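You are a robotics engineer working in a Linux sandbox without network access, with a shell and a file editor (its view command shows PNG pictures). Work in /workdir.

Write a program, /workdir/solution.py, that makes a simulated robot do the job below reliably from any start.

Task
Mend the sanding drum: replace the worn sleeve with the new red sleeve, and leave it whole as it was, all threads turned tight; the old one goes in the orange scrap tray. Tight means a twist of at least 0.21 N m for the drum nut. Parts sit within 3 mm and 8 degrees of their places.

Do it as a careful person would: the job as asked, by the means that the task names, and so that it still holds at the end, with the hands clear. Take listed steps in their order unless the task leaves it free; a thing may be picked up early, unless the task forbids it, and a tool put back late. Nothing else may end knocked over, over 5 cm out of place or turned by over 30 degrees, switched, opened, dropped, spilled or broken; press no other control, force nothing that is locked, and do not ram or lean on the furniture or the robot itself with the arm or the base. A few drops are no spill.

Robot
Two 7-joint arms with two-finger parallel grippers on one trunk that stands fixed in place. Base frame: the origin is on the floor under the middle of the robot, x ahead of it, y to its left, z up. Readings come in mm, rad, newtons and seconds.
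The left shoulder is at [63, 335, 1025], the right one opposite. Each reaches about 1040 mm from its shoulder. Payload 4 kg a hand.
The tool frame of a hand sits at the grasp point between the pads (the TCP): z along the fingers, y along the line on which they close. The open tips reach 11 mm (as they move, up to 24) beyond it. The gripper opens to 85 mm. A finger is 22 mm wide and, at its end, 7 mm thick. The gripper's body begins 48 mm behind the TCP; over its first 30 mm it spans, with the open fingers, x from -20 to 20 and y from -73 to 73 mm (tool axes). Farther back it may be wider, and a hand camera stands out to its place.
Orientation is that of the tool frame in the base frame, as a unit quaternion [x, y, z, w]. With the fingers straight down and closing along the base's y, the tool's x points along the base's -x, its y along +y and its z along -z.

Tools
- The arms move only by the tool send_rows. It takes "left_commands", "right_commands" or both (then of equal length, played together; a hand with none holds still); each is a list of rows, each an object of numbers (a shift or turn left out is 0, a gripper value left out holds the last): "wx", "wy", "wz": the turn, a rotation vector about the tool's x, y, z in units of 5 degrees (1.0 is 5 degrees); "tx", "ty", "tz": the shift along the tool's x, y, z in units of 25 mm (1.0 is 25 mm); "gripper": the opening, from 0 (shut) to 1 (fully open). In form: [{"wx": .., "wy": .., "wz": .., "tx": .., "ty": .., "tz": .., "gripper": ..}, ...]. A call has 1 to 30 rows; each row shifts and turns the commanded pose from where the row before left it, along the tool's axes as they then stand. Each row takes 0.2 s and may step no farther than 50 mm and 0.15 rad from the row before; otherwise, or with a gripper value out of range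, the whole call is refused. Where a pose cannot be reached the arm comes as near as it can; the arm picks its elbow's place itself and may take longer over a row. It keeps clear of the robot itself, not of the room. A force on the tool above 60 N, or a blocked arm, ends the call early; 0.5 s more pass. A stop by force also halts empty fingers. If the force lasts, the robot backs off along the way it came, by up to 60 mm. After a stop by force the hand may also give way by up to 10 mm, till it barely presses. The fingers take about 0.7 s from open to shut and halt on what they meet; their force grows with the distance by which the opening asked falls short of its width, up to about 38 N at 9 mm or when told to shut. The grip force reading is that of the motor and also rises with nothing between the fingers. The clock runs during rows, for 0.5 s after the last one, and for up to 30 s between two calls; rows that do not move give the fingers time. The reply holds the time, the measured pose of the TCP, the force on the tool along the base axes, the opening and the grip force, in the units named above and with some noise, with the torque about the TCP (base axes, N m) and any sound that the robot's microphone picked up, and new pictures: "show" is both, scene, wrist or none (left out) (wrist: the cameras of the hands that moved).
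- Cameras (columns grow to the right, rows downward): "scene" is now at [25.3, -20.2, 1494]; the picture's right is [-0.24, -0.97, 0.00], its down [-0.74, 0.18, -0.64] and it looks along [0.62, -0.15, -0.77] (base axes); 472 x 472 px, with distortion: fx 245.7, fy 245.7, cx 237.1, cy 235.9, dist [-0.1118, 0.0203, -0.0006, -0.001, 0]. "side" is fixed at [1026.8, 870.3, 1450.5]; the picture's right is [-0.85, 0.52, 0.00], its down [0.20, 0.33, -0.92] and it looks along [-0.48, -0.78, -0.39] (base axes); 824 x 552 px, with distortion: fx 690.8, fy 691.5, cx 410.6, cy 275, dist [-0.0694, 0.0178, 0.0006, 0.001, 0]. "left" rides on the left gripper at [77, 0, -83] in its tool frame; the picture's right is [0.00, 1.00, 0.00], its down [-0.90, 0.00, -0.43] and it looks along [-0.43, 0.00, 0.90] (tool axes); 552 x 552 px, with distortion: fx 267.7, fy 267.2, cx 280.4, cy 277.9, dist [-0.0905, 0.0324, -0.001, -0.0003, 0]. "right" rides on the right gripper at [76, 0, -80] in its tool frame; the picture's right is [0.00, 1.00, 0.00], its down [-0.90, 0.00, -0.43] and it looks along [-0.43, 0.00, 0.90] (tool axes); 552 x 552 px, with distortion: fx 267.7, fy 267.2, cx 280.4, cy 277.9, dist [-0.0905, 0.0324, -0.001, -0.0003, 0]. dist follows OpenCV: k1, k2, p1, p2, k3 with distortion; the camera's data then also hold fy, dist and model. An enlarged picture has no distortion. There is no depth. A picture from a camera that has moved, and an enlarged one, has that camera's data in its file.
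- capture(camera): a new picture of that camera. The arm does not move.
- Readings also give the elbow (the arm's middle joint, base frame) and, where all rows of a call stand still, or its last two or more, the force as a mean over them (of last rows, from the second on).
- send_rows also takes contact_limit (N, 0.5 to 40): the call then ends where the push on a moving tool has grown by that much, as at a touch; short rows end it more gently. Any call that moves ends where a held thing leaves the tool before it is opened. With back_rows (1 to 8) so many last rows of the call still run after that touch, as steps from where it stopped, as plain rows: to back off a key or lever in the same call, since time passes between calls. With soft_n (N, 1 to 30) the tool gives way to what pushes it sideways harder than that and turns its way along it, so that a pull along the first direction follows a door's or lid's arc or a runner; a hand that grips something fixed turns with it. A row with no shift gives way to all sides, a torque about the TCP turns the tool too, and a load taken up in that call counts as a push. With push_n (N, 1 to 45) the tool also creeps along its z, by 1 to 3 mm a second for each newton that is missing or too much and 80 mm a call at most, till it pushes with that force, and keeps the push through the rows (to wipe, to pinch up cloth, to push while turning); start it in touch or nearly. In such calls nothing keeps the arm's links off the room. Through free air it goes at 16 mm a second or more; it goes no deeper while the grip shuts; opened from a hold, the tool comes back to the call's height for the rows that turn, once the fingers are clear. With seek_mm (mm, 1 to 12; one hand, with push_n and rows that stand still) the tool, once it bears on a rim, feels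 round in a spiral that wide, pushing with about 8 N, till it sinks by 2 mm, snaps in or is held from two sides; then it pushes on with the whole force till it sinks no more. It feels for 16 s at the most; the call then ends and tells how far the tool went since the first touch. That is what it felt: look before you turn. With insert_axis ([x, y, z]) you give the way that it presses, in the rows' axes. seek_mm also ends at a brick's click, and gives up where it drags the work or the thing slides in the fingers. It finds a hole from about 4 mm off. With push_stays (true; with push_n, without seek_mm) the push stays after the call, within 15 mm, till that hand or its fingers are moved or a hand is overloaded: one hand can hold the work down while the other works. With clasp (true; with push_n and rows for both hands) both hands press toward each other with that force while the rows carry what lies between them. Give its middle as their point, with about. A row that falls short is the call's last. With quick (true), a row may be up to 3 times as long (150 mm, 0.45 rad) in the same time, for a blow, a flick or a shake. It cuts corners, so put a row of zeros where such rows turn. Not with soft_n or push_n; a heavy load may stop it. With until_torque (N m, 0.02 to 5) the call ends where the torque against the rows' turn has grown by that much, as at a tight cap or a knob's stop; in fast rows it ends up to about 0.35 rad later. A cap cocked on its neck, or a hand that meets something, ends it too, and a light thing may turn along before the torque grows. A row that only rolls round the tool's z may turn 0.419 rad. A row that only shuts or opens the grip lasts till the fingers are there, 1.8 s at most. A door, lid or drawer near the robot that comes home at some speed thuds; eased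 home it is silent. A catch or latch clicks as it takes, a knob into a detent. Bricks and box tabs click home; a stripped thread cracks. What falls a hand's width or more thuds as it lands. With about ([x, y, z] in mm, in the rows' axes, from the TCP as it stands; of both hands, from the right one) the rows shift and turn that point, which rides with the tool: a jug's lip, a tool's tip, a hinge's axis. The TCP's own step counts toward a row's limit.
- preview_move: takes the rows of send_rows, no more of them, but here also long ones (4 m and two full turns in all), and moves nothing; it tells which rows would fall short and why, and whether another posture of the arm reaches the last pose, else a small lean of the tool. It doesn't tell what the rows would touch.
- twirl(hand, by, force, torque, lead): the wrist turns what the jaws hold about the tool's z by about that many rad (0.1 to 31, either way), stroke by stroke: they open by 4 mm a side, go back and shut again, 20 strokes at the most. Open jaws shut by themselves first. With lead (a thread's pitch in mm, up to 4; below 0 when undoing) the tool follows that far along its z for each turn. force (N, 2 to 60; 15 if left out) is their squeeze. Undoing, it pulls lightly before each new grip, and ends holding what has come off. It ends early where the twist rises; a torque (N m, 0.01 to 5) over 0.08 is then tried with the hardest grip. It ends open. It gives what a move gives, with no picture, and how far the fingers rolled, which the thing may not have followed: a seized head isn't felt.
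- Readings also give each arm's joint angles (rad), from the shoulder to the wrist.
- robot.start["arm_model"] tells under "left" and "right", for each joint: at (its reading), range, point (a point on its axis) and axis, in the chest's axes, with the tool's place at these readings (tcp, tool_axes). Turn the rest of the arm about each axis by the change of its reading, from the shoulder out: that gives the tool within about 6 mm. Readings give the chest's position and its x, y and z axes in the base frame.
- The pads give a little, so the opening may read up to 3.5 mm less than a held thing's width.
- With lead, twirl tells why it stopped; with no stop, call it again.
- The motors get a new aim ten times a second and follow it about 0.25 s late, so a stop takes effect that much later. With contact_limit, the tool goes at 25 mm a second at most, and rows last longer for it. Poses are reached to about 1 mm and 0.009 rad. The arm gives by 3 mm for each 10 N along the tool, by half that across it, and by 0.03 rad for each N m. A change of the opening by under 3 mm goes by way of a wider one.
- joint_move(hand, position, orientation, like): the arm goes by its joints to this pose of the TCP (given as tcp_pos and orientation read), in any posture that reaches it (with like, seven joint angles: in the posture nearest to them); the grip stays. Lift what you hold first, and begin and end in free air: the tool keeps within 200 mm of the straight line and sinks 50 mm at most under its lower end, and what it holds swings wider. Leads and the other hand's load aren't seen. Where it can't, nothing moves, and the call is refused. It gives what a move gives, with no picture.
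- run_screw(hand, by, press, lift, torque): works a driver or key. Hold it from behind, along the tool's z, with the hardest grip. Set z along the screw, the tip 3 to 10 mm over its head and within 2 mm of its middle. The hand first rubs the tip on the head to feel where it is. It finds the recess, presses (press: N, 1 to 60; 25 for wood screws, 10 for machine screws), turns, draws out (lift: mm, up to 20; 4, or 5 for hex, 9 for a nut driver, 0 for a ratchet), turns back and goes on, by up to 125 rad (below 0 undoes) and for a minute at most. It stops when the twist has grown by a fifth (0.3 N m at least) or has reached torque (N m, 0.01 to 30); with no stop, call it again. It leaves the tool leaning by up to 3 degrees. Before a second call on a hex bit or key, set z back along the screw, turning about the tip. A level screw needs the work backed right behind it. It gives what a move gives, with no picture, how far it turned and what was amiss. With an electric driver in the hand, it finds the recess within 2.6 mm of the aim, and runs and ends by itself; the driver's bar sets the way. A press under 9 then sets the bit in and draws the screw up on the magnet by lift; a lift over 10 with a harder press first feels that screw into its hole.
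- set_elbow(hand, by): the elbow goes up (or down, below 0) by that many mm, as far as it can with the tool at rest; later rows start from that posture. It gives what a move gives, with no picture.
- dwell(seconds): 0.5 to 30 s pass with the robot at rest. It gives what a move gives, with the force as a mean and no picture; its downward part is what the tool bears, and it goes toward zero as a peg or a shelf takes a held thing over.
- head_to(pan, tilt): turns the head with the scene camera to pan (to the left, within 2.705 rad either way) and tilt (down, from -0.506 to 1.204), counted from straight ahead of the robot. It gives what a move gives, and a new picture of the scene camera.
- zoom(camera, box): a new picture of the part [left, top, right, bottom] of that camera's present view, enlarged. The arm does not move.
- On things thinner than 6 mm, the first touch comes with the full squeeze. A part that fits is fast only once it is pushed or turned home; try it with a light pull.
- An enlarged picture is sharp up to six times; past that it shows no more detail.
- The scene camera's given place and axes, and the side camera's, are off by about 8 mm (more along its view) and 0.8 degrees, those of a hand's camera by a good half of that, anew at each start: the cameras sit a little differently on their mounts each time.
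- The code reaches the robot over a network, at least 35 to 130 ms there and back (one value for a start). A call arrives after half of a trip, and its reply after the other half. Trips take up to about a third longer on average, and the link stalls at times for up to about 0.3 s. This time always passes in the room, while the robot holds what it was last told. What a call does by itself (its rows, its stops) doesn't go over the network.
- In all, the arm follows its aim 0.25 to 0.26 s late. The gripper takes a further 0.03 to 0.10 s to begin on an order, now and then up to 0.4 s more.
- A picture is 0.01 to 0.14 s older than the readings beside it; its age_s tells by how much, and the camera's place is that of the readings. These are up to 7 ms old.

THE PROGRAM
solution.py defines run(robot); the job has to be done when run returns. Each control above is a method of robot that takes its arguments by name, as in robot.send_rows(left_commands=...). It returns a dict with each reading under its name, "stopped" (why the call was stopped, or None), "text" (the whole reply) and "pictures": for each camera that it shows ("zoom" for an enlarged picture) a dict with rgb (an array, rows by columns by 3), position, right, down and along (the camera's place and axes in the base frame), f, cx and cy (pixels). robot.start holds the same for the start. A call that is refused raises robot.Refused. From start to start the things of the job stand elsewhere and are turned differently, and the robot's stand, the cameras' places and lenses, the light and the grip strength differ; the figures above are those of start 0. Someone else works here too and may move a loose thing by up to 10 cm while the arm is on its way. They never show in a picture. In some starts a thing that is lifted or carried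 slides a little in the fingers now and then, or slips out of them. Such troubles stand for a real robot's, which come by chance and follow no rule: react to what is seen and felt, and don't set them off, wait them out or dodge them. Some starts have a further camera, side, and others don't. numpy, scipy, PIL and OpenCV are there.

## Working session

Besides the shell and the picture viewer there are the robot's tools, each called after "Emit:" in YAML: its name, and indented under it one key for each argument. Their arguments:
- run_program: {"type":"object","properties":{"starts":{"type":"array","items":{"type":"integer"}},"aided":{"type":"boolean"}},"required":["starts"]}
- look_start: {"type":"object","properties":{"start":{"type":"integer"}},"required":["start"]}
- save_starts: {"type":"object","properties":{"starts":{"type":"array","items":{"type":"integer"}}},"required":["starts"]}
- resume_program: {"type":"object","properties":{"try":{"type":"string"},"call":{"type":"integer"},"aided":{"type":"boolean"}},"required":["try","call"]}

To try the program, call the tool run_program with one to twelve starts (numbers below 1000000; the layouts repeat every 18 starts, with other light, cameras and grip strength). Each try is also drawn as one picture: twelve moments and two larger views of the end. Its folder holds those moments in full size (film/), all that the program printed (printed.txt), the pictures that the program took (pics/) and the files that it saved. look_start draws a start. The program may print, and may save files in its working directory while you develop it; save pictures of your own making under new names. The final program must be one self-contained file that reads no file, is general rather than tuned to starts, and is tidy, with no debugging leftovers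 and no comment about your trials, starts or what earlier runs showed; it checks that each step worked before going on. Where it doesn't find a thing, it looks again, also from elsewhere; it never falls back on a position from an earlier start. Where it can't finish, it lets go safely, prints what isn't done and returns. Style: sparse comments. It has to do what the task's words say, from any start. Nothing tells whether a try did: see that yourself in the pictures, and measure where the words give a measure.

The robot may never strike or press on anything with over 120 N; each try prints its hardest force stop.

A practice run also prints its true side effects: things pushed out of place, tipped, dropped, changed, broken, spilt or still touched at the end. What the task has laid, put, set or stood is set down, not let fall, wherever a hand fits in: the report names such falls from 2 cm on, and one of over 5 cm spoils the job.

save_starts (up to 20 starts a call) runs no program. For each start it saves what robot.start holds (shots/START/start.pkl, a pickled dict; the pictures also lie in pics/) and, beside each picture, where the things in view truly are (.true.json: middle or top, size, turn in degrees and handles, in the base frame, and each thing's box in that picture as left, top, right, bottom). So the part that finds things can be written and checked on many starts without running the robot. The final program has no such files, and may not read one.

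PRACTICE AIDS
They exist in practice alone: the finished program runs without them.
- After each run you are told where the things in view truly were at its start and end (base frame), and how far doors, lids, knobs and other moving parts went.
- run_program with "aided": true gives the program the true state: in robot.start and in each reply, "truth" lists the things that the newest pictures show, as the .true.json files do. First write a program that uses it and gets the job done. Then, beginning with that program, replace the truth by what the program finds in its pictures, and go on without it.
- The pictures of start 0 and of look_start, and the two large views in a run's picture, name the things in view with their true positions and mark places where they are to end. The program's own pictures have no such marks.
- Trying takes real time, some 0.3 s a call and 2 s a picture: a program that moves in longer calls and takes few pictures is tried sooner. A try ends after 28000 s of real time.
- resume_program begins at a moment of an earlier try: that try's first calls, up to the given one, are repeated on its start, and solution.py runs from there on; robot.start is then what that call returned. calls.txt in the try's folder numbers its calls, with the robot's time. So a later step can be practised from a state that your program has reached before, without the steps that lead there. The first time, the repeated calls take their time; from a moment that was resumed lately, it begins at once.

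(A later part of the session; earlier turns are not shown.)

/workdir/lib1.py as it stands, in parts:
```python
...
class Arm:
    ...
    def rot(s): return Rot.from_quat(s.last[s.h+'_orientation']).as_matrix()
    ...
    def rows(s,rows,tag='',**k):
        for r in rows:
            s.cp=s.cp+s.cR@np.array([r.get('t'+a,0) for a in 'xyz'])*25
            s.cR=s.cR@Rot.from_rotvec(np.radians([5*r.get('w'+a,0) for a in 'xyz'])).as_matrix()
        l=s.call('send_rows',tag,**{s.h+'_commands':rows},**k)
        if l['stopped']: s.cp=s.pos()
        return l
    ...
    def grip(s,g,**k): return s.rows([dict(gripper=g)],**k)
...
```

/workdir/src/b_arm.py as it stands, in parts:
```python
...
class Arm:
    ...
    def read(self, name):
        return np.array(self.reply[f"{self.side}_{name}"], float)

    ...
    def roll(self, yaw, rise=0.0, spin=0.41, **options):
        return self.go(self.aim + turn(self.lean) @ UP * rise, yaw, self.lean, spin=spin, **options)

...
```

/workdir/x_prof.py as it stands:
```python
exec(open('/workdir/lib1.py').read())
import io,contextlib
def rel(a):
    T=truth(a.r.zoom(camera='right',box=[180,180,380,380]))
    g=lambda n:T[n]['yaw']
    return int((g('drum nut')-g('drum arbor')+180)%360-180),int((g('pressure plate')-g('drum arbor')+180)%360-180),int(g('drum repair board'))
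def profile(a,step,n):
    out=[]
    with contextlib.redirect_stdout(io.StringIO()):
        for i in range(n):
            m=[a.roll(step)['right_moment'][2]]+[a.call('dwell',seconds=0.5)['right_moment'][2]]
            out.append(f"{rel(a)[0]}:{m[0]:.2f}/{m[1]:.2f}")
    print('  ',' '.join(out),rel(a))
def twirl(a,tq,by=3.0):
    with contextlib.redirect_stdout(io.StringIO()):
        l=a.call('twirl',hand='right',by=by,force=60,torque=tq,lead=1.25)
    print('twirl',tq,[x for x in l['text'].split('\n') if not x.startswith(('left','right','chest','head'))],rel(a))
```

Emit:
resume_program:
  try: "009_start13"
  call: 308
  aided: true

```text
start 13: the program ran to its end; ended at 664 s after 148 calls; force stops 0; side effects: sd nut is still touched; picture: runs/011_start13/film.png
truly, at the start (base frame, mm): new red sleeve middle [379.0, 140.0, 823.0], turned 63.0 degrees; blue parting ring middle [405.0, -20.0, 879.0], turned 90.0 degrees; yellow sleeve middle [405.0, -20.0, 896.0], turned 90.0 degrees; pressure plate middle [405.0, -20.0, 913.0], turned 90.0 degrees; drum nut middle [405.0, -20.0, 924.0], turned 90.0 degrees; worn sleeve middle [405.0, -20.0, 862.0], turned 90.0 degrees; scrap top [405.0, -155.0, 814.0], turned 90.0 degrees; orange scrap tray middle [405.0, -155.0, 824.0], turned 90.0 degrees; drum arbor middle [405.0, -20.0, 870.0], turned 90.0 degrees; drum repair board middle [375.0, -20.0, 819.0], turned 90.0 degrees; hilt button middle [601.0, -65.0, 839.0], slid to -0.0 (shut 0.0, open 2.0); prop hilt middle [603.0, -116.0, 818.0], turned 93.0 degrees
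truly, at the end (base frame, mm): new red sleeve middle [405.0, -20.0, 863.0], turned 82.0 degrees; blue parting ring middle [405.0, -21.0, 880.0], turned 98.0 degrees; yellow sleeve middle [405.0, -20.0, 897.0], turned 98.0 degrees; pressure plate middle [406.0, -21.0, 914.0], turned 98.0 degrees; drum nut middle [405.0, -21.0, 925.0], turned 129.0 degrees; worn sleeve middle [403.0, -156.0, 827.0], turned 78.0 degrees; scrap top [402.0, -155.0, 814.0], turned 88.0 degrees; drum arbor middle [405.0, -20.0, 871.0], turned 99.0 degrees; drum repair board middle [375.0, -19.0, 819.0], turned 88.0 degrees; orange scrap tray middle [402.0, -155.0, 824.0], turned 88.0 degrees; hilt button middle [601.0, -65.0, 839.0], slid to -0.0 (shut 0.0, open 2.0); prop hilt middle [603.0, -116.0, 818.0], turned 93.0 degrees; paste wax tin lid middle [710.0, -90.0, 830.0], turned 90.0 degrees; paste wax tin middle [710.0, -90.0, 816.0], turned 90.0 degrees; wooden mallet middle [790.0, 110.0, 829.0], turned 176.0 degrees
truly, parts that move: hilt button slides from 0 (shut) to 2 (open) mm: -0 at the start, -0 to -0 on the way, -0 at the end
send_rows  t 510.3 [404.6, -20.1, 944.5] err [0.1 0.1 0.1] [0. 0. 0.] F [-0.1, -0.3, -0.2] M [0.02, 0.02, 0.0] w 38.7 0.1 q7 -0.511 
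send_rows roll t 511.7 [405.1, -19.6, 944.6] err [0.6 0.6 0.2] [ 0.01 -0.32  0.64] F [0.4, 0.4, -0.5] M [-0.06, 0.01, 0.0] w 38.7 0.0 q7 0.068 
twirl 0.3 ['time_s: 524.2', 'fingers rolled: 3.002', 'strokes: 2'] (5, -6, 88)
send_rows  t 525.2 [405.2, -19.4, 945.2] err [0.7 0.8 0.8] [  -0.24   -0.   -171.73] F [-0.4, 0.3, -0.2] M [-0.02, 0.02, -0.01] w 29.3 35.1 q7 -2.105 
   5:0.00/0.03 5:-0.10/-0.12 7:-0.23/-0.19 11:-0.23/-0.20 13:-0.17/-0.13 14:-0.13/-0.13 16:-0.21/-0.15 23:-0.24/-0.17 29:-0.24/-0.20 36:-0.19/-0.18 43:-0.17/-0.14 50:-0.17/-0.14 57:-0.13/-0.12 63:-0.16/-0.11 70:-0.10/-0.09 76:-0.12/-0.09 (76, 8, 88)
   76:-0.03/-0.05 76:-0.03/-0.01 73:0.17/0.09 67:0.13/0.10 62:0.18/0.10 61:0.08/0.10 56:0.13/0.04 50:0.14/0.14 44:0.14/0.17 39:0.17/0.18 32:0.21/0.16 27:0.16/0.16 27:0.13/0.11 25:0.17/0.13 22:0.22/0.20 18:0.20/0.21 16:0.16/0.20 16:0.08/0.13 (16, -3, 88)
send_rows  t 591.7 [405.8, -19.1, 945.2] err [1.3 1.1 0.8] [  -0.11    0.13 -171.36] F [0.6, -0.7, 0.1] M [-0.03, 0.0, -0.02] w 38.7 0.0 q7 -2.328 
twirl 0.3 ['time_s: 604.7', 'fingers rolled: 0.035', 'strokes: 2', 'stopped: the twist at the wrist rose to the torque asked for'] (12, -4, 88)
twirl 0.3 ['time_s: 618.2', 'fingers rolled: 0.192', 'strokes: 2', 'stopped: the twist at the wrist rose to the torque asked for'] (11, -5, 88)
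twirl 0.3 ['time_s: 642.9', 'fingers rolled: 0.593', 'strokes: 2', 'stopped: the twist at the wrist rose to the torque asked for'] (7, -9, 88)
send_rows  t 644.4 [406.1, -19.5, 946.6] err [1.6 0.7 2.2] [  0.27  -0.13 107.07] F [-0.5, 0.5, -0.5] M [-0.01, -0.02, -0.01] w 29.9 34.2 q7 -3.067 
   7:-0.03/0.02 7:-0.08/-0.11 7:-0.07/-0.11 9:-0.17/-0.16 13:-0.12/-0.15 14:-0.12/-0.08 15:-0.09/-0.07 17:-0.20/-0.18 24:-0.16/-0.16 30:-0.18/-0.18 (30, -1, 88)
```

```bash
cd /workdir && cat > solution.py <<'E'
exec(open('/workdir/x_prof.py').read())
def creep(a,tq,n,step=0.06):
    q=a.last['right_joint angles'][6]
    with contextlib.redirect_stdout(io.StringIO()):
        l=a.rows([dict(wz=float(np.degrees(step)/5))]*n,until_torque=tq)
    a.cR=a.rot()
    print('creep',tq,step,round(q-l['right_joint angles'][6],2),(l['stopped'] or '')[:50],l['right_moment'],l['right_width'],l['right_tcp_pos'],rel(a))
def run(robot):
    a=Arm(robot,'right')
    a.grip(39/85);a.roll(-3.3);a.grip(0.)
    for tq in (0.16,0.2,0.24,0.27,0.3): creep(a,tq,25)
    a.grip(39/85);a.roll(a.last['right_joint angles'][6]-2.5);a.grip(0.)
    for tq in (0.24,0.27,0.3): creep(a,tq,10,0.15)
    a.grip(39/85);a.roll(a.last['right_joint angles'][6]-2.5)
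    twirl(a,0.27);twirl(a,0.3);twirl(a,0.33);twirl(a,0.5,1.5)
E
```

```text
(no output)
```

Emit:
resume_program:
  try: "009_start13"
  call: 308
  aided: true

```text
start 13: the program ran to its end; ended at 609 s after 32 calls; force stops 0; side effects: none; picture: runs/012_start13/film.png
truly, at the start (base frame, mm): new red sleeve middle [379.0, 140.0, 823.0], turned 63.0 degrees; blue parting ring middle [405.0, -20.0, 879.0], turned 90.0 degrees; yellow sleeve middle [405.0, -20.0, 896.0], turned 90.0 degrees; pressure plate middle [405.0, -20.0, 913.0], turned 90.0 degrees; drum nut middle [405.0, -20.0, 924.0], turned 90.0 degrees; worn sleeve middle [405.0, -20.0, 862.0], turned 90.0 degrees; scrap top [405.0, -155.0, 814.0], turned 90.0 degrees; orange scrap tray middle [405.0, -155.0, 824.0], turned 90.0 degrees; drum arbor middle [405.0, -20.0, 870.0], turned 90.0 degrees; drum repair board middle [375.0, -20.0, 819.0], turned 90.0 degrees; hilt button middle [601.0, -65.0, 839.0], slid to -0.0 (shut 0.0, open 2.0); prop hilt middle [603.0, -116.0, 818.0], turned 93.0 degrees
truly, at the end (base frame, mm): new red sleeve middle [405.0, -20.0, 862.0], turned 59.0 degrees; blue parting ring middle [404.0, -21.0, 879.0], turned 69.0 degrees; yellow sleeve middle [404.0, -20.0, 896.0], turned 63.0 degrees; pressure plate middle [405.0, -21.0, 912.0], turned 57.0 degrees; drum nut middle [405.0, -21.0, 923.0], turned 80.0 degrees; worn sleeve middle [400.0, -157.0, 827.0], turned 77.0 degrees; scrap top [399.0, -156.0, 814.0], turned 88.0 degrees; drum arbor middle [405.0, -21.0, 870.0], turned 82.0 degrees; drum repair board middle [375.0, -20.0, 819.0], turned 87.0 degrees; orange scrap tray middle [399.0, -156.0, 824.0], turned 88.0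 degrees; hilt button middle [601.0, -65.0, 839.0], slid to -0.0 (shut 0.0, open 2.0); prop hilt middle [603.0, -116.0, 818.0], turned 93.0 degrees; paste wax tin lid middle [710.0, -90.0, 830.0], turned 90.0 degrees; paste wax tin middle [710.0, -90.0, 816.0], turned 90.0 degrees; wooden mallet middle [790.0, 110.0, 829.0], turned 176.0 degrees
truly, parts that move: hilt button slides from 0 (shut) to 2 (open) mm: -0 at the start, -0 to -0 on the way, -0 at the end
. 0. 0.] F [-0.1, -0.3, -0.2] M [0.02, 0.02, 0.0] w 38.7 0.1 q7 -0.511 
send_rows roll t 513.8 [404.8, -20.0, 944.5] err [0.3 0.2 0.1] [-0.19  0.17  0.57] F [0.5, 0.0, -0.7] M [0.01, -0.01, -0.02] w 38.7 0.1 q7 2.295 
send_rows  t 514.8 [404.8, -20.0, 944.6] err [0.3 0.2 0.2] [-0.15  0.06  0.57] F [0.6, 0.4, 0.4] M [0.05, -0.01, 0.0] w 29.9 34.9 q7 2.295 
creep 0.16 0.06 0.05 stopped in row 3 (right hand): the torque grew by  [-0.01, -0.04, 0.03] 29.9 [404.8, -20.0, 944.6] (84, 0, 90)
creep 0.2 0.06 0.52 stopped in row 11 (right hand): the torque grew by [0.0, -0.07, 0.16] 29.9 [404.8, -19.9, 944.7] (57, -2, 90)
creep 0.24 0.06 1.3  [0.01, 0.0, 0.18] 30.1 [405.0, -20.3, 944.5] (27, -8, 89)
creep 0.27 0.06 1.27  [-0.08, 0.06, 0.21] 29.7 [405.0, -19.7, 945.4] (17, -13, 89)
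creep 0.3 0.06 1.3  [0.07, -0.09, 0.19] 29.9 [404.6, -20.1, 944.9] (10, -18, 88)
send_rows  t 544.7 [404.6, -20.1, 945.0] err [-0.2 -0.2  0.3] [ 0.07  0.09 -0.09] F [0.8, -0.7, -0.7] M [-0.01, 0.02, 0.03] w 38.6 0.0 q7 -2.14 
send_rows roll t 549.4 [404.7, -20.6, 944.9] err [-0.1 -0.7  0.2] [ 0.39  0.17 -0.32] F [0.5, 0.1, 0.2] M [-0.01, 0.0, 0.02] w 38.6 0.0 q7 1.838 
send_rows  t 550.5 [404.6, -20.5, 944.8] err [-0.2 -0.6  0.1] [ 0.36 -0.41 -0.43] F [0.0, 0.2, -0.2] M [0.02, 0.0, 0.01] w 29.2 34.8 q7 1.831 
creep 0.24 0.15 0.12 stopped in row 3 (right hand): the torque grew by  [0.02, -0.05, 0.05] 29.6 [404.6, -20.4, 944.8] (7, -19, 88)
creep 0.27 0.15 0.09 stopped in row 3 (right hand): the torque grew by  [0.04, 0.01, 0.09] 29.6 [404.5, -20.6, 944.8] (6, -19, 88)
creep 0.3 0.15 0.79 stopped in row 8 (right hand): the torque grew by  [0.09, -0.07, 0.07] 30.0 [404.7, -20.7, 943.1] (4, -21, 88)
send_rows  t 556.6 [404.7, -20.8, 943.1] err [ 0.  -0.1  0. ] [ 0.1  -0.05  0.  ] F [-0.1, -0.5, -0.4] M [-0.03, -0.01, -0.02] w 38.8 0.1 q7 0.824 
send_rows roll t 558.6 [404.0, -20.3, 944.0] err [-0.7  0.4  0.9] [0.23 0.03 0.03] F [-0.2, -0.3, -0.6] M [-0.02, 0.01, 0.01] w 38.8 0.1 q7 2.29 
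twirl 0.27 ['time_s: 571.7', 'fingers rolled: 0.157', 'strokes: 2', 'stopped: the twist at the wrist rose to the torque asked for'] (3, -21, 88)
twirl 0.3 ['time_s: 584.9', 'fingers rolled: 0.192', 'strokes: 2', 'stopped: the twist at the wrist rose to the torque asked for'] (2, -22, 88)
twirl 0.33 ['time_s: 600.2', 'fingers rolled: 0.559', 'strokes: 2', 'stopped: the twist at the wrist rose to the torque asked for'] (0, -24, 88)
twirl 0.5 ['time_s: 608.9', 'fingers rolled: 1.501', 'strokes: 2'] (-2, -25, 87)
```

```bash
cd /workdir && awk -F'[][ ]' '$2>=268 && $2<=290' runs/009_start13/log.txt | sed 's/send_rows //' | cut -c1-170; grep -h ">> pull" runs/009_start*/log.txt | awk '{printf "%s/%s  ",$5,$6}'; echo; python - <<'E'
import pickle,glob
d=pickle.load(open(sorted(glob.glob('runs/009_start13/p0*.pkl'))[-1],'rb'));print(d['reply']['text'])
E
```

```text
[268 411s] zoom 
[268 411s] >> in hand [-2.21 -0.21  2.54] [ 1.14 -2.1   0.05] 0.961
[269 413s] 2r  [402.7, -20.4, 980.9] F[-0.6, -0.8, -0.3] M[0.05, -0.02, -0.01] w30.1 g34.9 q7 1.344  
[270 414s] 3r  [402.3, -19.7, 970.4] F[0.1, 0.6, -0.7] M[0.0, 0.01, -0.01] w30.1 g35.0 q7 1.335  
[271 416s] 3r  [403.3, -18.9, 961.2] F[-0.1, -0.3, -0.1] M[0.0, 0.06, 0.01] w30.1 g35.1 q7 1.328  
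[271 416s] >> over [0.08 0.52 2.86]
[272 417s] 5r {'contact_limit': 3} [403.5, -19.6, 955.5] F[0.1, 0.0, -0.9] M[-0.01, 0.01, -0.02] w30.1 g34.9 q7 1.323  
[273 419s] 5r {'contact_limit': 3} [403.9, -20.1, 950.7] F[1.2, 0.4, 0.7] M[0.01, -0.04, 0.02] w30.1 g34.8 q7 1.318  
[273 419s] >> seated drum nut [ 0.68 -0.68 -2.84] [1.2 0.4 0.7]
[274 419s] 1r  [403.9, -20.2, 950.7] F[1.3, 0.0, 0.0] M[0.0, -0.05, -0.01] w30.1 g34.7 q7 1.319  
[275 420s] 4r {'until_torque': 0.2} [403.7, -19.6, 950.7] F[0.6, 0.2, -0.5] M[-0.01, 0.0, -0.02] w29.5 g34.8 q7 1.492 stopped in row 2 (right hand): the torque grew by th
[276 426s] 14r {'until_torque': 0.12} [403.7, -19.5, 949.8] F[-3.2, -0.4, 0.1] M[-0.13, 0.09, 0.05] w29.4 g34.2 q7 -2.684  
[276 426s] >> in 0 None -6.002 6.264 [-3.2 -0.4  0.1] [-0.13  0.09  0.05]
[277 427s] 4r  [403.7, -19.9, 949.8] F[-0.6, -1.2, -3.2] M[-0.11, 0.02, 0.0] w29.4 g34.3 q7 -2.681  
[277 427s] >> pull 0.000 -3.200
[278 428s] 1r  [403.6, -20.0, 949.8] F[-1.1, 0.1, -0.1] M[-0.08, 0.04, 0.03] w29.4 g34.5 q7 -2.679  
[279 429s] 1r  [404.0, -19.9, 948.8] F[0.7, -0.3, -0.5] M[0.0, -0.01, 0.0] w38.8 g0.1 q7 -2.679  
[280 435s] 18r  [404.6, -20.1, 949.5] F[0.1, -0.4, -0.1] M[-0.06, -0.03, 0.02] w38.8 g0.0 q7 2.562  
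[281 436s] 1r  [404.6, -19.7, 949.1] F[1.7, -0.3, 0.2] M[-0.01, 0.01, 0.0] w29.6 g34.2 q7 2.564  
[281 436s] >> regrip [-0.48  1.05 -0.03] [ 1.7 -0.3  0.2]
[282 441s] 14r {'until_torque': 0.12} [403.8, -19.2, 947.8] F[1.4, -0.8, 0.6] M[-0.05, 0.0, 0.0] w29.6 g34.9 q7 -1.435  
[282 441s] >> in 1 None -4.696 5.129 [ 1.4 -0.8  0.6] [-0.05  0.    0.  ]
[283 443s] 4r  [403.7, -19.3, 949.6] F[0.6, 0.7, 0.2] M[-0.01, 0.04, 0.02] w29.6 g34.6 q7 -1.435  
[283 443s] >> pull 1.800 0.200
[284 445s] 1r  [404.0, -19.1, 948.0] F[-0.8, -0.5, 0.2] M[-0.01, 0.03, 0.01] w29.6 g34.8 q7 -1.433  
[285 446s] 1r  [403.9, -19.6, 947.5] F[-0.7, -0.3, -1.0] M[0.0, 0.01, -0.01] w39.5 g0.1 q7 -1.431  
[286 451s] 14r  [403.9, -19.2, 947.8] F[-0.7, 0.6, 0.6] M[0.03, -0.03, -0.01] w39.5 g0.2 q7 2.513  
[287 452s] 1r  [405.0, -21.0, 947.9] F[0.1, 0.2, -0.4] M[0.0, -0.02, -0.02] w39.5 g0.0 q7 2.515  
[288 453s] 1r  [404.6, -20.9, 948.0] F[-1.1, 0.6, 0.7] M[0.01, 0.0, -0.01] w30.0 g34.4 q7 2.515  
[288 453s] >> regrip [-0.48 -0.15  0.  ] [-1.1  0.6  0.7]
[289 458s] 14r {'until_torque': 0.12} [404.5, -21.4, 947.1] F[-2.3, -1.0, 3.2] M[-0.03, 0.03, 0.03] w30.0 g34.6 q7 -1.487  
[289 458s] >> in 2 None -4.696 3.993 [-2.3 -1.   3.2] [-0.03  0.03  0.03]
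[290 459s] 1r  [404.7, -21.4, 945.9] F[-0.6, -0.3, 0.1] M[0.0, -0.02, -0.02] w38.7 g0.0 q7 -1.485  
0.100/-3.400  0.100/-3.800  0.700/-0.500  3.200/-0.700  0.200/-4.600  0.000/-3.500  0.000/-5.300  0.000/-4.200  1.000/-0.900  0.000/-3.200  1.800/0.200  0.000/-6.200  0.100/-3.000  1.200/-0.700  0.100/-5.800  0.000/-5.800  1.500/-1.200  0.000/-5.500  0.000/-5.800  1.300/-0.400  
time_s: 411.3
left_tcp_pos: [393.2, 454.4, 1177.4]
left_orientation: [-0.46, 0.888, 0.0, -0.001]
left_ft_force: [0.2, 0.2, 0.2]
left_moment: [0.03, 0.01, -0.02]
left_width: 85.1
left_grip_force: 0.0
left_joint angles: [-0.038, 0.103, 0.375, 1.333, -0.038, 1.714, 2.594]
left_elbow: [105.7, 336.6, 1444.9]
right_tcp_pos: [437.0, -40.9, 980.5]
right_orientation: [0.257, 0.966, 0.0, 0.002]
right_ft_force: [0.2, 0.8, -0.7]
right_moment: [-0.01, 0.01, 0.0]
right_width: 30.1
right_grip_force: 34.9
right_joint angles: [0.037, 0.703, -1.126, 1.47, 0.642, 1.37, 1.426]
right_elbow: [331.3, -329.6, 1350.5]
right joints allow a turn about the tool's z of: [5.061, -2.094]
chest position: [0.3, 0.0, 1024.8]
chest axes: [[1.0, 0.0, 0.0], [0.0, 1.0, 0.0], [0.0, 0.0, 1.0]]
head pan, tilt: [0.03, 0.97]
```

```bash
cd /workdir && for s in 13 4 7; do echo == $s; grep -E ">>" runs/009_start$s/log.txt | grep -v -E "twist|stroke None|arbor rough|regrip|>> in [0-9]|pull|spot|tray" | cut -d' ' -f1,4- | cut -c1-100 | sed 's/pressure //;s/parting //;s/ sleeve//;s/drum //' | tr '\n' ';' | tr -s ' '; echo; done
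```

```text
== 13
[32 calibrated [404.9 -20.03 930.76] [0.14 0.16 0.09 0.2 0.14 0.07 0.08 0.12 0.08] [-1.48 -3.04 -8;[39 sight red [381.95 144.63 824.76] 0.639 1.058 False;[40 sight red [379.11 139.94 835.76] 0.987 -1.278 True;[42 arbor [404.77 -20.15 928.96] 0.934;[47 grip nut [-0.17 0.35 -0.37] 30.0 [ 0.3 -0.3 0. ];[86 in hand [ 2.15 0.05 -2.85] [-1.51 -0.18 0.02] 0.971;[89 set down nut [ 0.11 -0.42 3. ];[92 sight nut [328.54 20.34 823.76] 0.973 1.378 True;[95 arbor [405.03 -20.77 928.96] 0.920;[99 grip plate [-0.53 -0.13 -0.08] 51.2 [-0.3 0.7 0. ];[105 in hand [ 0.72 0.08 -1.03] [-0.24 -0.1 0. ] 0.929;[108 set down plate [-0.01 -0.73 0.1 ];[111 sight plate [318.74 -60.03 817.76] 0.918 0.921 True;[114 arbor [405.17 -21.03 928.96] 0.989;[118 grip yellow [ 0.53 -0.67 0.23] 49.8 [ 0.1 0. -0.3];[124 in hand [-0.12 0.04 0.96] [0.27 0.08 0. ] 0.937;[127 set down yellow [-0.31 -1.07 0.3 ];[130 sight yellow [ 310.48 -148.22 835.76] 0.993 0.704 True;[133 arbor [405.24 -21.11 928.96] 0.986;[137 grip ring [ 0.26 -0.19 0.71] 53.2 [ 0.4 -0.2 0.7];[143 in hand [-0.24 0.05 1.07] [ 1.24 -0.02 0.02] 0.913;[146 set down ring [ 0.11 -0.82 -0.97];[149 sight ring [415.02 69. 817.76] 0.905 0.036 True;[152 arbor [404.88 -20.68 928.96] 0.984;[157 grip worn [-0.28 -0.02 -0.37] 49.9 [ 0. -0.8 -0.5];[163 in hand [-0.22 0.09 0.19] [0.66 0.24 0.01] 0.922;[166 set down worn [ 0.28 -1.15 0.1 ];[169 sight worn [ 407.3 -157.66 839.76] 0.978 0.348 True;[172 sight red [378.69 139.66 835.76] 0.997 0.638 True;[174 sight red [378.89 139.47 835.76] 0.953 0.077 True;[177 grip red [ 0.01 -0.07 -0.67] 50.9 [-0.6 -0.9 0.6];[178 reference [-0.27 0.06 9.24] [0.04 0. 8.94] [ 0.66 -0.04 -57.29] 0.924;[182 arbor [405.02 -20.89 928.96] 0.985;[183 in hand [ 0.03 -0. -0.01] [ 0. 0.07 -0. ] 0.928;[186 over [ 0.24 -0.49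 2.9 ];[189 seated red [0.74 0.41 0.3 ] [ 0.1 -0.1 0.6];[193 sight ring [414.76 69.32 817.76] 0.975 0.639 True;[195 sight ring [414.85 68.8 817.76] 0.894 -0.015 True;[198 grip ring [ 0.15 -0.6 0.81] 53.4 [0.6 0. 0.1];[199 reference [-0.44 0.01 15.78] [ 0.62 -0. 14.04] [ 1.5 -0.9 -57.27] 0.931;[203 arbor [404.83 -20.52 928.96] 0.988;[204 in hand [ 0.49 0.03 -0.66] [-0.63 0.73 0.01] 0.972;[207 over [-0.17 0.22 2.6 ];[210 seated ring [ 0.03 0.62 -0.1 ] [0. 0.7 0.2];[214 sight yellow [ 310.14 -148.08 835.76] 0.998 0.584 True;[216 sight yellow [ 310.46 -148.22 835.76] 0.946 0.434 True;[219 grip yellow [-0.06 -0.78 0.13] 50.0 [-0.4 -0.2 0.4];[220 reference [-0.49 0.06 10.76] [0.14 0. 9.74] [ 0.12 -0.24 -57.29] 0.819;[224 arbor [405.09 -20.58 928.96] 0.962;[225 in hand [ 0.51 -0.06 -0.98] [0.32 0.04 0. ] 0.884;[228 over [ 0.09 -0.35 3. ];[231 seated yellow [-0.01 0.85 0.1 ] [-0.4 -0.8 -0.1];[235 sight plate [318.26 -59.89 817.76] 0.975 0.692 True;[237 sight plate [318.87 -59.9 817.76] 0.924 0.948 True;[240 grip plate [-0.27 -0.1 0.92] 51.0 [ 0.3 -0.1 -0.2];[241 reference [ 0.34 0.05 13.6 ] [-0.27 0. 14.84] [ -0.11 0.03 -57.29] 0.912;[245 arbor [404.96 -20.68 928.96] 0.982;[246 in hand [-0.33 -0.12 0.45] [0.24 0.03 0. ] 0.931;[249 over [-0.93 -0.76 3.4 ];[252 seated plate [ 0.97 0.04 -0. ] [ 0.4 1. -0.2];[256 sight nut [328.21 20.17 823.76] 0.981 1.035 True;[258 sight nut [328.8 19.82 823.76] 0.930 1.817 True;[262 grip nut [0. 0.18 0.73] 30.1 [0. 0.7 0.6];[263 reference [ 0.98 0.07 11.12] [-0.06 -0. 12.84] [ -0.33 -0.19 -57.29] 0.964;[267 arbor [405.08 -20.75 928.96] 0.940;[268 in hand [-2.21 -0.21 2.54] [ 1.14 -2.1 0.05] 0.961;[271 over [0.08 0.52 2.86];[273 seated nut [ 0.68 -0.68 -2.84] [1.2 0.4 0.7];
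== 4
[28 calibrated [654. -10.68 930.96] [0.15 0.15 0.29 0.09 0.18 0.12 0.07 0.27 0.25] [-6.06 -1.45 9;[36 sight red [555.31 70.77 824.96] 0.662 0.966 False;[37 sight red [553.71 68.52 835.96] 0.997 -0.248 True;[39 arbor [653.66 -10.76 929.16] 0.928;[45 grip nut [-0.06 0.26 0.63] 30.2 [ 0.1 -0.6 0. ];[87 in hand [ 1.15 -0.12 -1.73] [-0.18 -0.78 0. ] 0.944;[90 set down nut [-0.55 0.55 1.48];[93 sight nut [559.92 -40.15 823.96] 0.907 1.277 True;[96 arbor [654.15 -10.94 929.16] 0.917;[101 grip plate [-0.05 -0.16 0.62] 51.9 [ 0.3 -0.1 -0.5];[107 in hand [ 0.69 0.05 -0.52] [ 0.45 -0.14 0. ] 0.937;[110 set down plate [-0.29 1.01 -0.2 ];[113 sight plate [ 639.92 -128.19 817.96] 0.944 -0.924 True;[116 arbor [654.13 -10.9 929.16] 0.967;[120 grip yellow [-0.23 -0.6 -0.07] 50.9 [-0.5 -0.3 -0.4];[126 in hand [ 0.42 0.04 -0.08] [0.6 0.31 0.01] 0.868;[129 set down yellow [-0.03 -0.9 0. ];[132 sight yellow [487.83 38.44 835.96] 0.993 0.358 True;[135 arbor [653.83 -10.79 929.16] 0.959;[139 grip ring [-0.43 -0.21 -0.09] 53.8 [-0.5 -1. 0.4];
== 7
[28 calibrated [455.08 29.94 931.07] [0.22 0.04 0.24 0.07 0.09 0.23 0.19 0.11 0.14] [-2.37 1.68 3;[36 sight red [473.51 126.91 825.07] 0.637 1.271 False;[37 sight red [468.37 124.62 836.07] 0.997 0.468 True;[39 arbor [455.27 30. 929.27] 0.982;[45 grip nut [-0.17 -0.5 0.02] 30.0 [-0.4 0.5 -0.2];[86 in hand [-0.97 -0.27 0.08] [ 0.44 -1.39 0.01] 0.948;[89 set down nut [-0.01 0.56 0.17];[92 sight nut [377.31 72.56 824.07] 0.931 1.634 True;[95 arbor [455.31 29.48 929.27] 0.931;[100 grip plate [-0.01 -1.18 1.11] 51.0 [ 0.7 -0.2 0.6];[106 in hand [ 1.09 -0.13 -1.09] [-0.12 -0.14 0. ] 0.931;[109 set down plate [ 1.18 -0.15 1.19];[112 sight plate [378.99 174.36 818.07] 0.894 1.240 True;[115 arbor [455.7 29.81 929.27] 0.991;[120 grip yellow [ 0.2 -0.11 -0.88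] 50.1 [-0.5 0. -0.6];[126 in hand [ 0.73 -0.04 -0.48] [ 0.52 -0.01 0. ] 0.899;[129 set down yellow [-0.14 0.35 0. ];[132 sight yellow [368.96 -15.92 836.07] 0.998 0.960 True;[135 arbor [455.86 29.48 929.27] 0.987;[140 grip ring [ 0.64 -0.08 -0.1 ] 52.8 [ 0.3 -0.5 0.2];[146 in hand [ 0.29 -0.05 0.96] [ 1.08 -0.03 0.01] 0.973;[149 set down ring [ 0.25 -0.38 0.3 ];[152 sight ring [ 361.2 -105.23 818.07] 0.976 0.379 True;[155 arbor [455.78 29.78 929.27] 0.982;[160 grip worn [ 0.42 -0.18 0.22] 50.1 [0.4 0.6 0. ];
```

```bash
cd /workdir && cat build.py && wc -l src/*.py && cat src/a_vision.py
```

```text
import sys,re
s=''.join(open(f'src/{n}.py').read() for n in ('a_vision','b_arm','c_job'))
if 'final' in sys.argv:
    s=''.join(l for l in s.splitlines(True) if not re.match(r'\s*note\(',l))
else:
    s+=open('src/z_dev.py').read()
    for a in sys.argv[1:]: s+=open(a).read()
open('solution.py','w').write(s)
compile(s,'solution.py','exec')
print(len(s.splitlines()),'lines')
  310 src/a_vision.py
  215 src/b_arm.py
  510 src/c_job.py
   84 src/z_dev.py
 1119 total
"""Replace the worn sleeve of the sanding drum with the new red one.

Lengths are in mm, in the base frame. A part's place is the middle of its top face.
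"""
from dataclasses import dataclass

import cv2
import numpy as np
from scipy.optimize import least_squares
from scipy.spatial.transform import Rotation

UP = np.array([0.0, 0.0, 1.0])


@dataclass(frozen=True)
class Part:
    name: str
    width: float
    height: float
    depth: float  # of the finger tips under its top
    seat: float  # of its foot over the board, on the drum
    entry: float  # over the board, where its bore meets the arbor
    rims: tuple  # radius, height, half of the visible arc in degrees (below 0: the far side)
    colour: tuple = None  # from hue, to hue, least saturation


# Heights over the board.
TABLE, TRAY_FLOOR, TRAY_RIM, BLOCK, CORE, STUD, DRUM = -11.0, 4.0, 28.0, 30.0, 98.0, 119.2, 121.0
TRAY_SIDE, BLOCK_RADIUS, PITCH, THREAD = 110.0, 51.0, 1.25, 7.4
TIGHT = 0.21
ORANGE, BLUISH = (12, 45, 0.55), (180, 245, 0.15)

SLEEVE_RIMS = ((25.3, 0, 180), (22.6, 0, 180), (25.5, -25.7, 50))
NUT = Part("drum nut", 30, 14, 11.3, 107, STUD, ((14.6, -0.3, 180), (5.0, 0, 180)), (20, 130, 0.1))
PLATE = Part("pressure plate", 52, 8, 6.5, 99, STUD, ((25.8, -0.3, 180), (5.0, 0, 180)))
YELLOW = Part("yellow sleeve", 51, 26, 11, 73, CORE, SLEEVE_RIMS, (33, 105, 0.22))
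RING = Part("parting ring", 54, 8, 6.8, 65, CORE, ((26.8, 0, 180), (22.7, 0, 180)), (207, 250, 0.52))
WORN = Part("worn sleeve", 51, 26, 11, 39, CORE, SLEEVE_RIMS)
RED = Part("red sleeve", 51, 26, 11, 39, CORE, SLEEVE_RIMS, (-60, 18, 0.11))
NUT_ON_DRUM = NUT.rims + ((2.9, -1.7, 180),)
DRUM_TOP = NUT_ON_DRUM + ((25.8, -14.3, 130),)
STUD_TIP = ((2.9, 0, 180), (3.9, -1.0, -80))


class Trouble(Exception):
    """A step did not work."""


class Dropped(Trouble):
    """The part has left the fingers."""


def turn(vector):
    return Rotation.from_rotvec(vector).as_matrix()


def unit(vector):
    return vector / max(np.linalg.norm(vector), 1e-9)


def at(point, z):
    return np.array([point[0], point[1], z], float)


def gap(a, b):
    return float(np.hypot(a[0] - b[0], a[1] - b[1]))


def circle(centre, radius, count=24):
    angles = np.arange(count) * 2 * np.pi / count
    return centre + radius * np.stack([np.cos(angles), np.sin(angles), 0 * angles], -1)


class View:
    """A picture with its camera; mount and bias correct the camera's given place and axes."""

    def __init__(self, picture, mount=np.zeros(6), bias=np.zeros(3)):
        self.picture, self.rgb = picture, picture["rgb"]
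        axes = np.column_stack([picture[k] for k in ("right", "down", "along")])
        self.place = np.asarray(picture["position"], float) - bias + axes @ mount[:3]
        self.axes = axes @ turn(mount[3:])
        self.f = np.array([picture["f"], picture.get("fy", picture["f"])])
        self.middle = np.array([picture["cx"], picture["cy"]])
        self.dist = np.asarray(picture.get("dist", np.zeros(5)), float)
        self.tone = cv2.GaussianBlur(np.sqrt(self.rgb.astype(np.float32) + 4), (0, 0), 0.8)
        self.hidden = np.zeros(self.rgb.shape[:2], np.float32)

    def pixel(self, points):
        q = (np.asarray(points) - self.place) @ self.axes
        depth = np.maximum(q[..., 2], 1e-3)
        x, y = q[..., 0] / depth, q[..., 1] / depth
        r2 = np.minimum(x * x + y * y, 4.0)
        k1, k2, p1, p2, k3 = self.dist
        k = 1 + r2 * (k1 + r2 * (k2 + r2 * k3))
        x, y = (x * k + 2 * p1 * x * y + p2 * (r2 + 2 * x * x),
                y * k + 2 * p2 * x * y + p1 * (r2 + 2 * y * y))
        return np.stack([x, y], -1) * self.f + self.middle

    def ray(self, pixel):
        raw = (np.asarray(pixel, float) - self.middle) / self.f
        x, y = cv2.undistortPoints(raw.reshape(1, 1, 2), np.eye(3), self.dist).ravel()
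        return unit(self.axes @ [x, y, 1.0])

    def on_level(self, point, z):
        """Where the line of sight through point meets the level z."""
        return self.place + (point - self.place) * (z - self.place[2]) / (point[2] - self.place[2])

    def scale(self, point):
        return self.f[0] / max((point - self.place) @ self.axes[:, 2], 20.0)

    def sample(self, image, pixels):
        pixels = np.clip(pixels, -9, 9999).astype(np.float32)
        if pixels.ndim == 2:
            return self.sample(image, pixels[None])[0]
        return cv2.remap(image, pixels[..., 0], pixels[..., 1], cv2.INTER_LINEAR,
                         borderMode=cv2.BORDER_REPLICATE)

    def hide(self, points):
        hull = cv2.convexHull(np.clip(self.pixel(points), -9999, 9999).astype(np.int32))
        cv2.fillConvexPoly(self.hidden, hull, 1.0)

    def shows(self, pixels):
        inside = np.all((pixels > 2) & (pixels < np.array(self.rgb.shape[1::-1]) - 3), axis=-1)
        return inside & (self.sample(self.hidden, pixels) < 0.5)

    def colours(self, points):
        return self.sample(self.rgb, self.pixel(points))


def has_colour(rgb, colour):
    flat = cv2.cvtColor(np.float32(rgb).reshape(-1, 1, 3) / 255, cv2.COLOR_RGB2HSV)
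    hue, saturation, value = np.moveaxis(flat.reshape(np.shape(rgb)), -1, 0)
    return ((hue - colour[0]) % 360 <= colour[1] - colour[0]) & (saturation > colour[2]) & (value > 0.1)


def level_grid(centre, half, step):
    ticks = np.arange(-round(half / step), round(half / step) + 1) * step
    x, y = np.meshgrid(ticks, ticks, indexing="ij")
    return np.stack([x, y, 0 * x], -1) + centre


def rim_points(rims, top, axis, eye, jaws=None):
    """Points on the visible arcs of coaxial rims, and their outward directions."""
    near = unit((eye - top) - axis * ((eye - top) @ axis) + 1e-6)
    across = np.cross(axis, near)
    points, outward = [], []
    for radius, height, arc in rims:
        count = int(np.clip(radius * abs(arc) / 45, abs(arc) / 6, 96))
        angles = np.radians(arc) * ((np.arange(count) + 0.5) * 2 / count - 1) + np.pi * (arc < 0)
        ways = np.outer(np.cos(angles), near) + np.outer(np.sin(angles), across)
        if jaws is not None:
            ways = ways[np.abs(ways @ jaws) * radius < rims[0][0] - 1.2]
        points.append(top + axis * height + ways * radius)
        outward.append(ways)
    return np.concatenate(points), np.concatenate(outward)


def spot_rims(view, rims, guess, half, count=1):
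    """The places on guess's level, up to half away, where the rims match the edges best."""
    step = max(0.3, 1.0 / view.scale(guess), half / 260)
    margin = max(r[0] for r in rims) * 1.15 + max(abs(r[1]) for r in rims) + 3
    grid = level_grid(guess, half + margin, step)
    pixels = view.pixel(grid)
    flat = cv2.GaussianBlur(view.sample(view.tone, pixels), (0, 0), 0.9)
    gx, gy = np.gradient(flat, axis=(0, 1))
    xx, xy, yy = (gx * gx).sum(-1), (gx * gy).sum(-1), (gy * gy).sum(-1)
    weight = view.shows(pixels) / (xx + yy + 0.012)

    points, outward = rim_points(rims, guess, UP, view.place)
    shrink = (view.place[2] - guess[2]) / (view.place[2] - points[:, 2:])
    offsets = (view.place + (points - view.place) * shrink - guess)[:, :2]
    n = int(margin / step)
    cells = tuple(np.clip(np.round(offsets / step).astype(int) + n, 0, 2 * n).T)
    score = 0
    for field, value in ((xx - yy, outward[:, 0] ** 2 - outward[:, 1] ** 2),
                         (2 * xy, 2 * outward[:, 0] * outward[:, 1])):
        kernel = np.zeros((2 * n + 1, 2 * n + 1), np.float32)
        np.add.at(kernel, cells, value / len(points))
        score = score + cv2.filter2D(np.float32(field * weight), -1, kernel,
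                                     borderType=cv2.BORDER_CONSTANT)
    score[np.abs(grid - guess).max(-1) > half] = -1
    found = []
    for _ in range(count):
        cell = np.unravel_index(score.argmax(), score.shape)
        found.append((float(score[cell]), grid[cell].copy()))
        cv2.circle(score, (int(cell[1]), int(cell[0])), int(6 / step) + 1, -1, -1)
    return found


def best(candidates):
    return max(candidates, key=lambda candidate: candidate[0])


@dataclass
class Fit:
    top: np.ndarray
    axis: np.ndarray
    match: float


def edges_near(view, points, tangents, window):
    """The nearest strong edge across each rim point: its pixel, direction and weight."""
    pixels = view.pixel(points)
    tangent = view.pixel(points + 0.1 * tangents) - pixels
    tangent /= np.linalg.norm(tangent, axis=1, keepdims=True) + 1e-9
    normal = tangent[:, ::-1] * [1, -1]
    steps = np.arange(-np.ceil(window) - 2, np.ceil(window) + 2.1, 0.5)
    line = pixels[:, None] + steps[None, :, None] * normal[:, None]
    profile = sum(view.sample(view.tone, line + s * tangent[:, None]) for s in (-1.5, 0, 1.5)) / 3
    slope = np.linalg.norm(profile[:, 3:] - profile[:, :-3], axis=-1) / 1.5
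    steps = steps[1:-4] + 0.75
    left, mid, right = slope[:, :-2], slope[:, 1:-1], slope[:, 2:]
    merit = np.sqrt(mid) * (mid >= left) * (mid >= right) * np.exp(-(steps / window) ** 2)
    peak = (np.arange(len(points)), merit.argmax(1))
    bend = np.minimum(left[peak] - 2 * mid[peak] + right[peak], -1e-6)
    shift = steps[peak[1]] + np.clip(0.25 * (left[peak] - right[peak]) / bend, -0.5, 0.5)
    weight = mid[peak] ** 2 / (mid[peak] ** 2 + 0.005) * (merit[peak] > 0) * view.shows(pixels)
    return pixels + shift[:, None] * normal, normal, weight


def fit_rims(view, rims, top, axis=UP, free=2, jaws=None, windows=(1.6, 1.0, 0.6, 0.5)):
    """Refine a part's pose on its edges. free: 2 (level place), 3 (height too), 5 (tilt too)."""
    scale = view.scale(top)
    for window in windows:
        points, outward = rim_points(rims, top, axis, view.place, jaws)
        pixels, normal, weight = edges_near(view, points, np.cross(axis, outward),
                                            max(window * scale, 1.2))
        side = unit(np.cross(axis, [0.31, 0.52, 0.8]))

        def change(v):
            v = np.r_[v, np.zeros(5 - free)]
            return v[:3], turn((v[3] * side + v[4] * np.cross(axis, side)) / 25)

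        def miss(v):
            shift, lean = change(v)
            moved = view.pixel((points - top) @ lean.T + top + shift)
            return ((moved - pixels) * normal).sum(1) / scale

        solved = least_squares(lambda v: np.r_[miss(v) * weight, 0.02 * v], np.zeros(free),
                               loss="cauchy", f_scale=max(window / 3, 0.4 / scale), max_nfev=12).x
        close = np.abs(miss(solved)) < max(0.45, 0.9 / scale)
        shift, lean = change(solved)
        top, axis = top + shift, lean @ axis
    return Fit(top, axis, float(np.mean(close * weight)))


def looks_like(view, part, top, axis=UP):
    middle = (part.rims[0][0] + part.rims[1][0]) / 2
    face = view.colours(rim_points([(middle, 0, 180)], top, axis, view.place)[0])
    if part.colour:
        return np.mean(has_colour(face, part.colour) | (part is NUT) & (face.min(-1) > 215)) > 0.5
    return all(np.mean(has_colour(face, (*other.colour[:2], 0.6))) < 0.5 for other in (YELLOW, RING))


def spot_drum(view):
    """The top of the whole drum in a wide view, told by its rims and its coloured bands."""
    found = []
    ahead = view.place + view.ray(view.middle - [0, 60])
    for drop in np.geomspace(130, 520, 30):
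        middle = view.on_level(ahead, view.place[2] - drop)
        for score, top in spot_rims(view, DRUM_TOP, middle, drop, 3):
            bands = [np.mean(has_colour(view.colours(rim_points(
                [(part.width / 2, part.seat + part.height / 2 - DRUM, 45)], top, UP, view.place)[0]),
                (*part.colour[:2], 0.4))) for part in (YELLOW, RING)]
            if score > 0.4 and bands[0] > 0.4:
                found.append((score + 0.1 * sum(bands), top))
    return best(found)[1] if found else None


def square(centre, side, angle, count=9):
    edge = np.array([[side / 2, t, 0] for t in np.linspace(-side / 2, side / 2, count)[1:]])
    return centre + np.concatenate([edge @ turn(UP * (angle + k * np.pi / 2)).T for k in range(4)])


def spot_tray(view, guess, half):
    """The middle of the tray's rim and its turn, or None if too little of it shows."""
    step = 2.0
    grid = level_grid(guess, half + TRAY_SIDE, step)
    pixels = view.pixel(grid)
    rgb = view.sample(view.rgb, pixels)
    orange = has_colour(rgb, ORANGE) & (rgb.max(-1) > 55)
    votes = np.float32(view.shows(pixels) * np.where(orange, 1, -1))
    cells = level_grid(np.zeros(3), 0.85 * TRAY_SIDE, step)
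    found = []
    for angle in np.radians(np.arange(0, 90, 5)):
        out = np.abs(cells @ turn(UP * angle)).max(-1) - TRAY_SIDE / 2
        kernel = 1.0 * ((out > -18) & (out < 0)) - 0.8 * ((out > 1) & (out < 12))
        score = cv2.filter2D(votes, -1, np.float32(kernel / np.abs(kernel).sum()))
        cell = np.unravel_index(score.argmax(), score.shape)
        found.append((score[cell], grid[cell].copy(), angle))
    score, middle, angle = best(found)
    return (middle, angle) if score > 0.6 else None


def bare_board(view, drum):
    """Points on the board's level, and how far around each of them the bare board shows."""
    step = 2.0
    grid = level_grid(drum, 230, step)
    pixels = view.pixel(grid)
    rgb = cv2.GaussianBlur(np.float32(view.sample(view.rgb, pixels)), (0, 0), 1.0)
    bluish = view.shows(pixels) & has_colour(rgb, BLUISH)
    near = np.linalg.norm(grid - drum, axis=-1) < 140
    if not (bluish & near).any():
        return grid, np.zeros(bluish.shape)
    shade = np.log(rgb + 4) - np.log(np.median(rgb[bluish & near], axis=0) + 4)
    alike = (np.abs(shade[..., 1:] - shade[..., :1]) < [0.25, 0.42]).all(-1) & (shade[..., 0] < 0.6)
    bare = cv2.morphologyEx(np.uint8(bluish & alike), cv2.MORPH_CLOSE, np.ones((2, 2)))
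    patches = cv2.connectedComponents(bare)[1]
    bare = np.pad(bare * np.isin(patches, patches[near]), 1)
    return grid, step * cv2.distanceTransform(bare, cv2.DIST_L2, 5)[1:-1, 1:-1]
```

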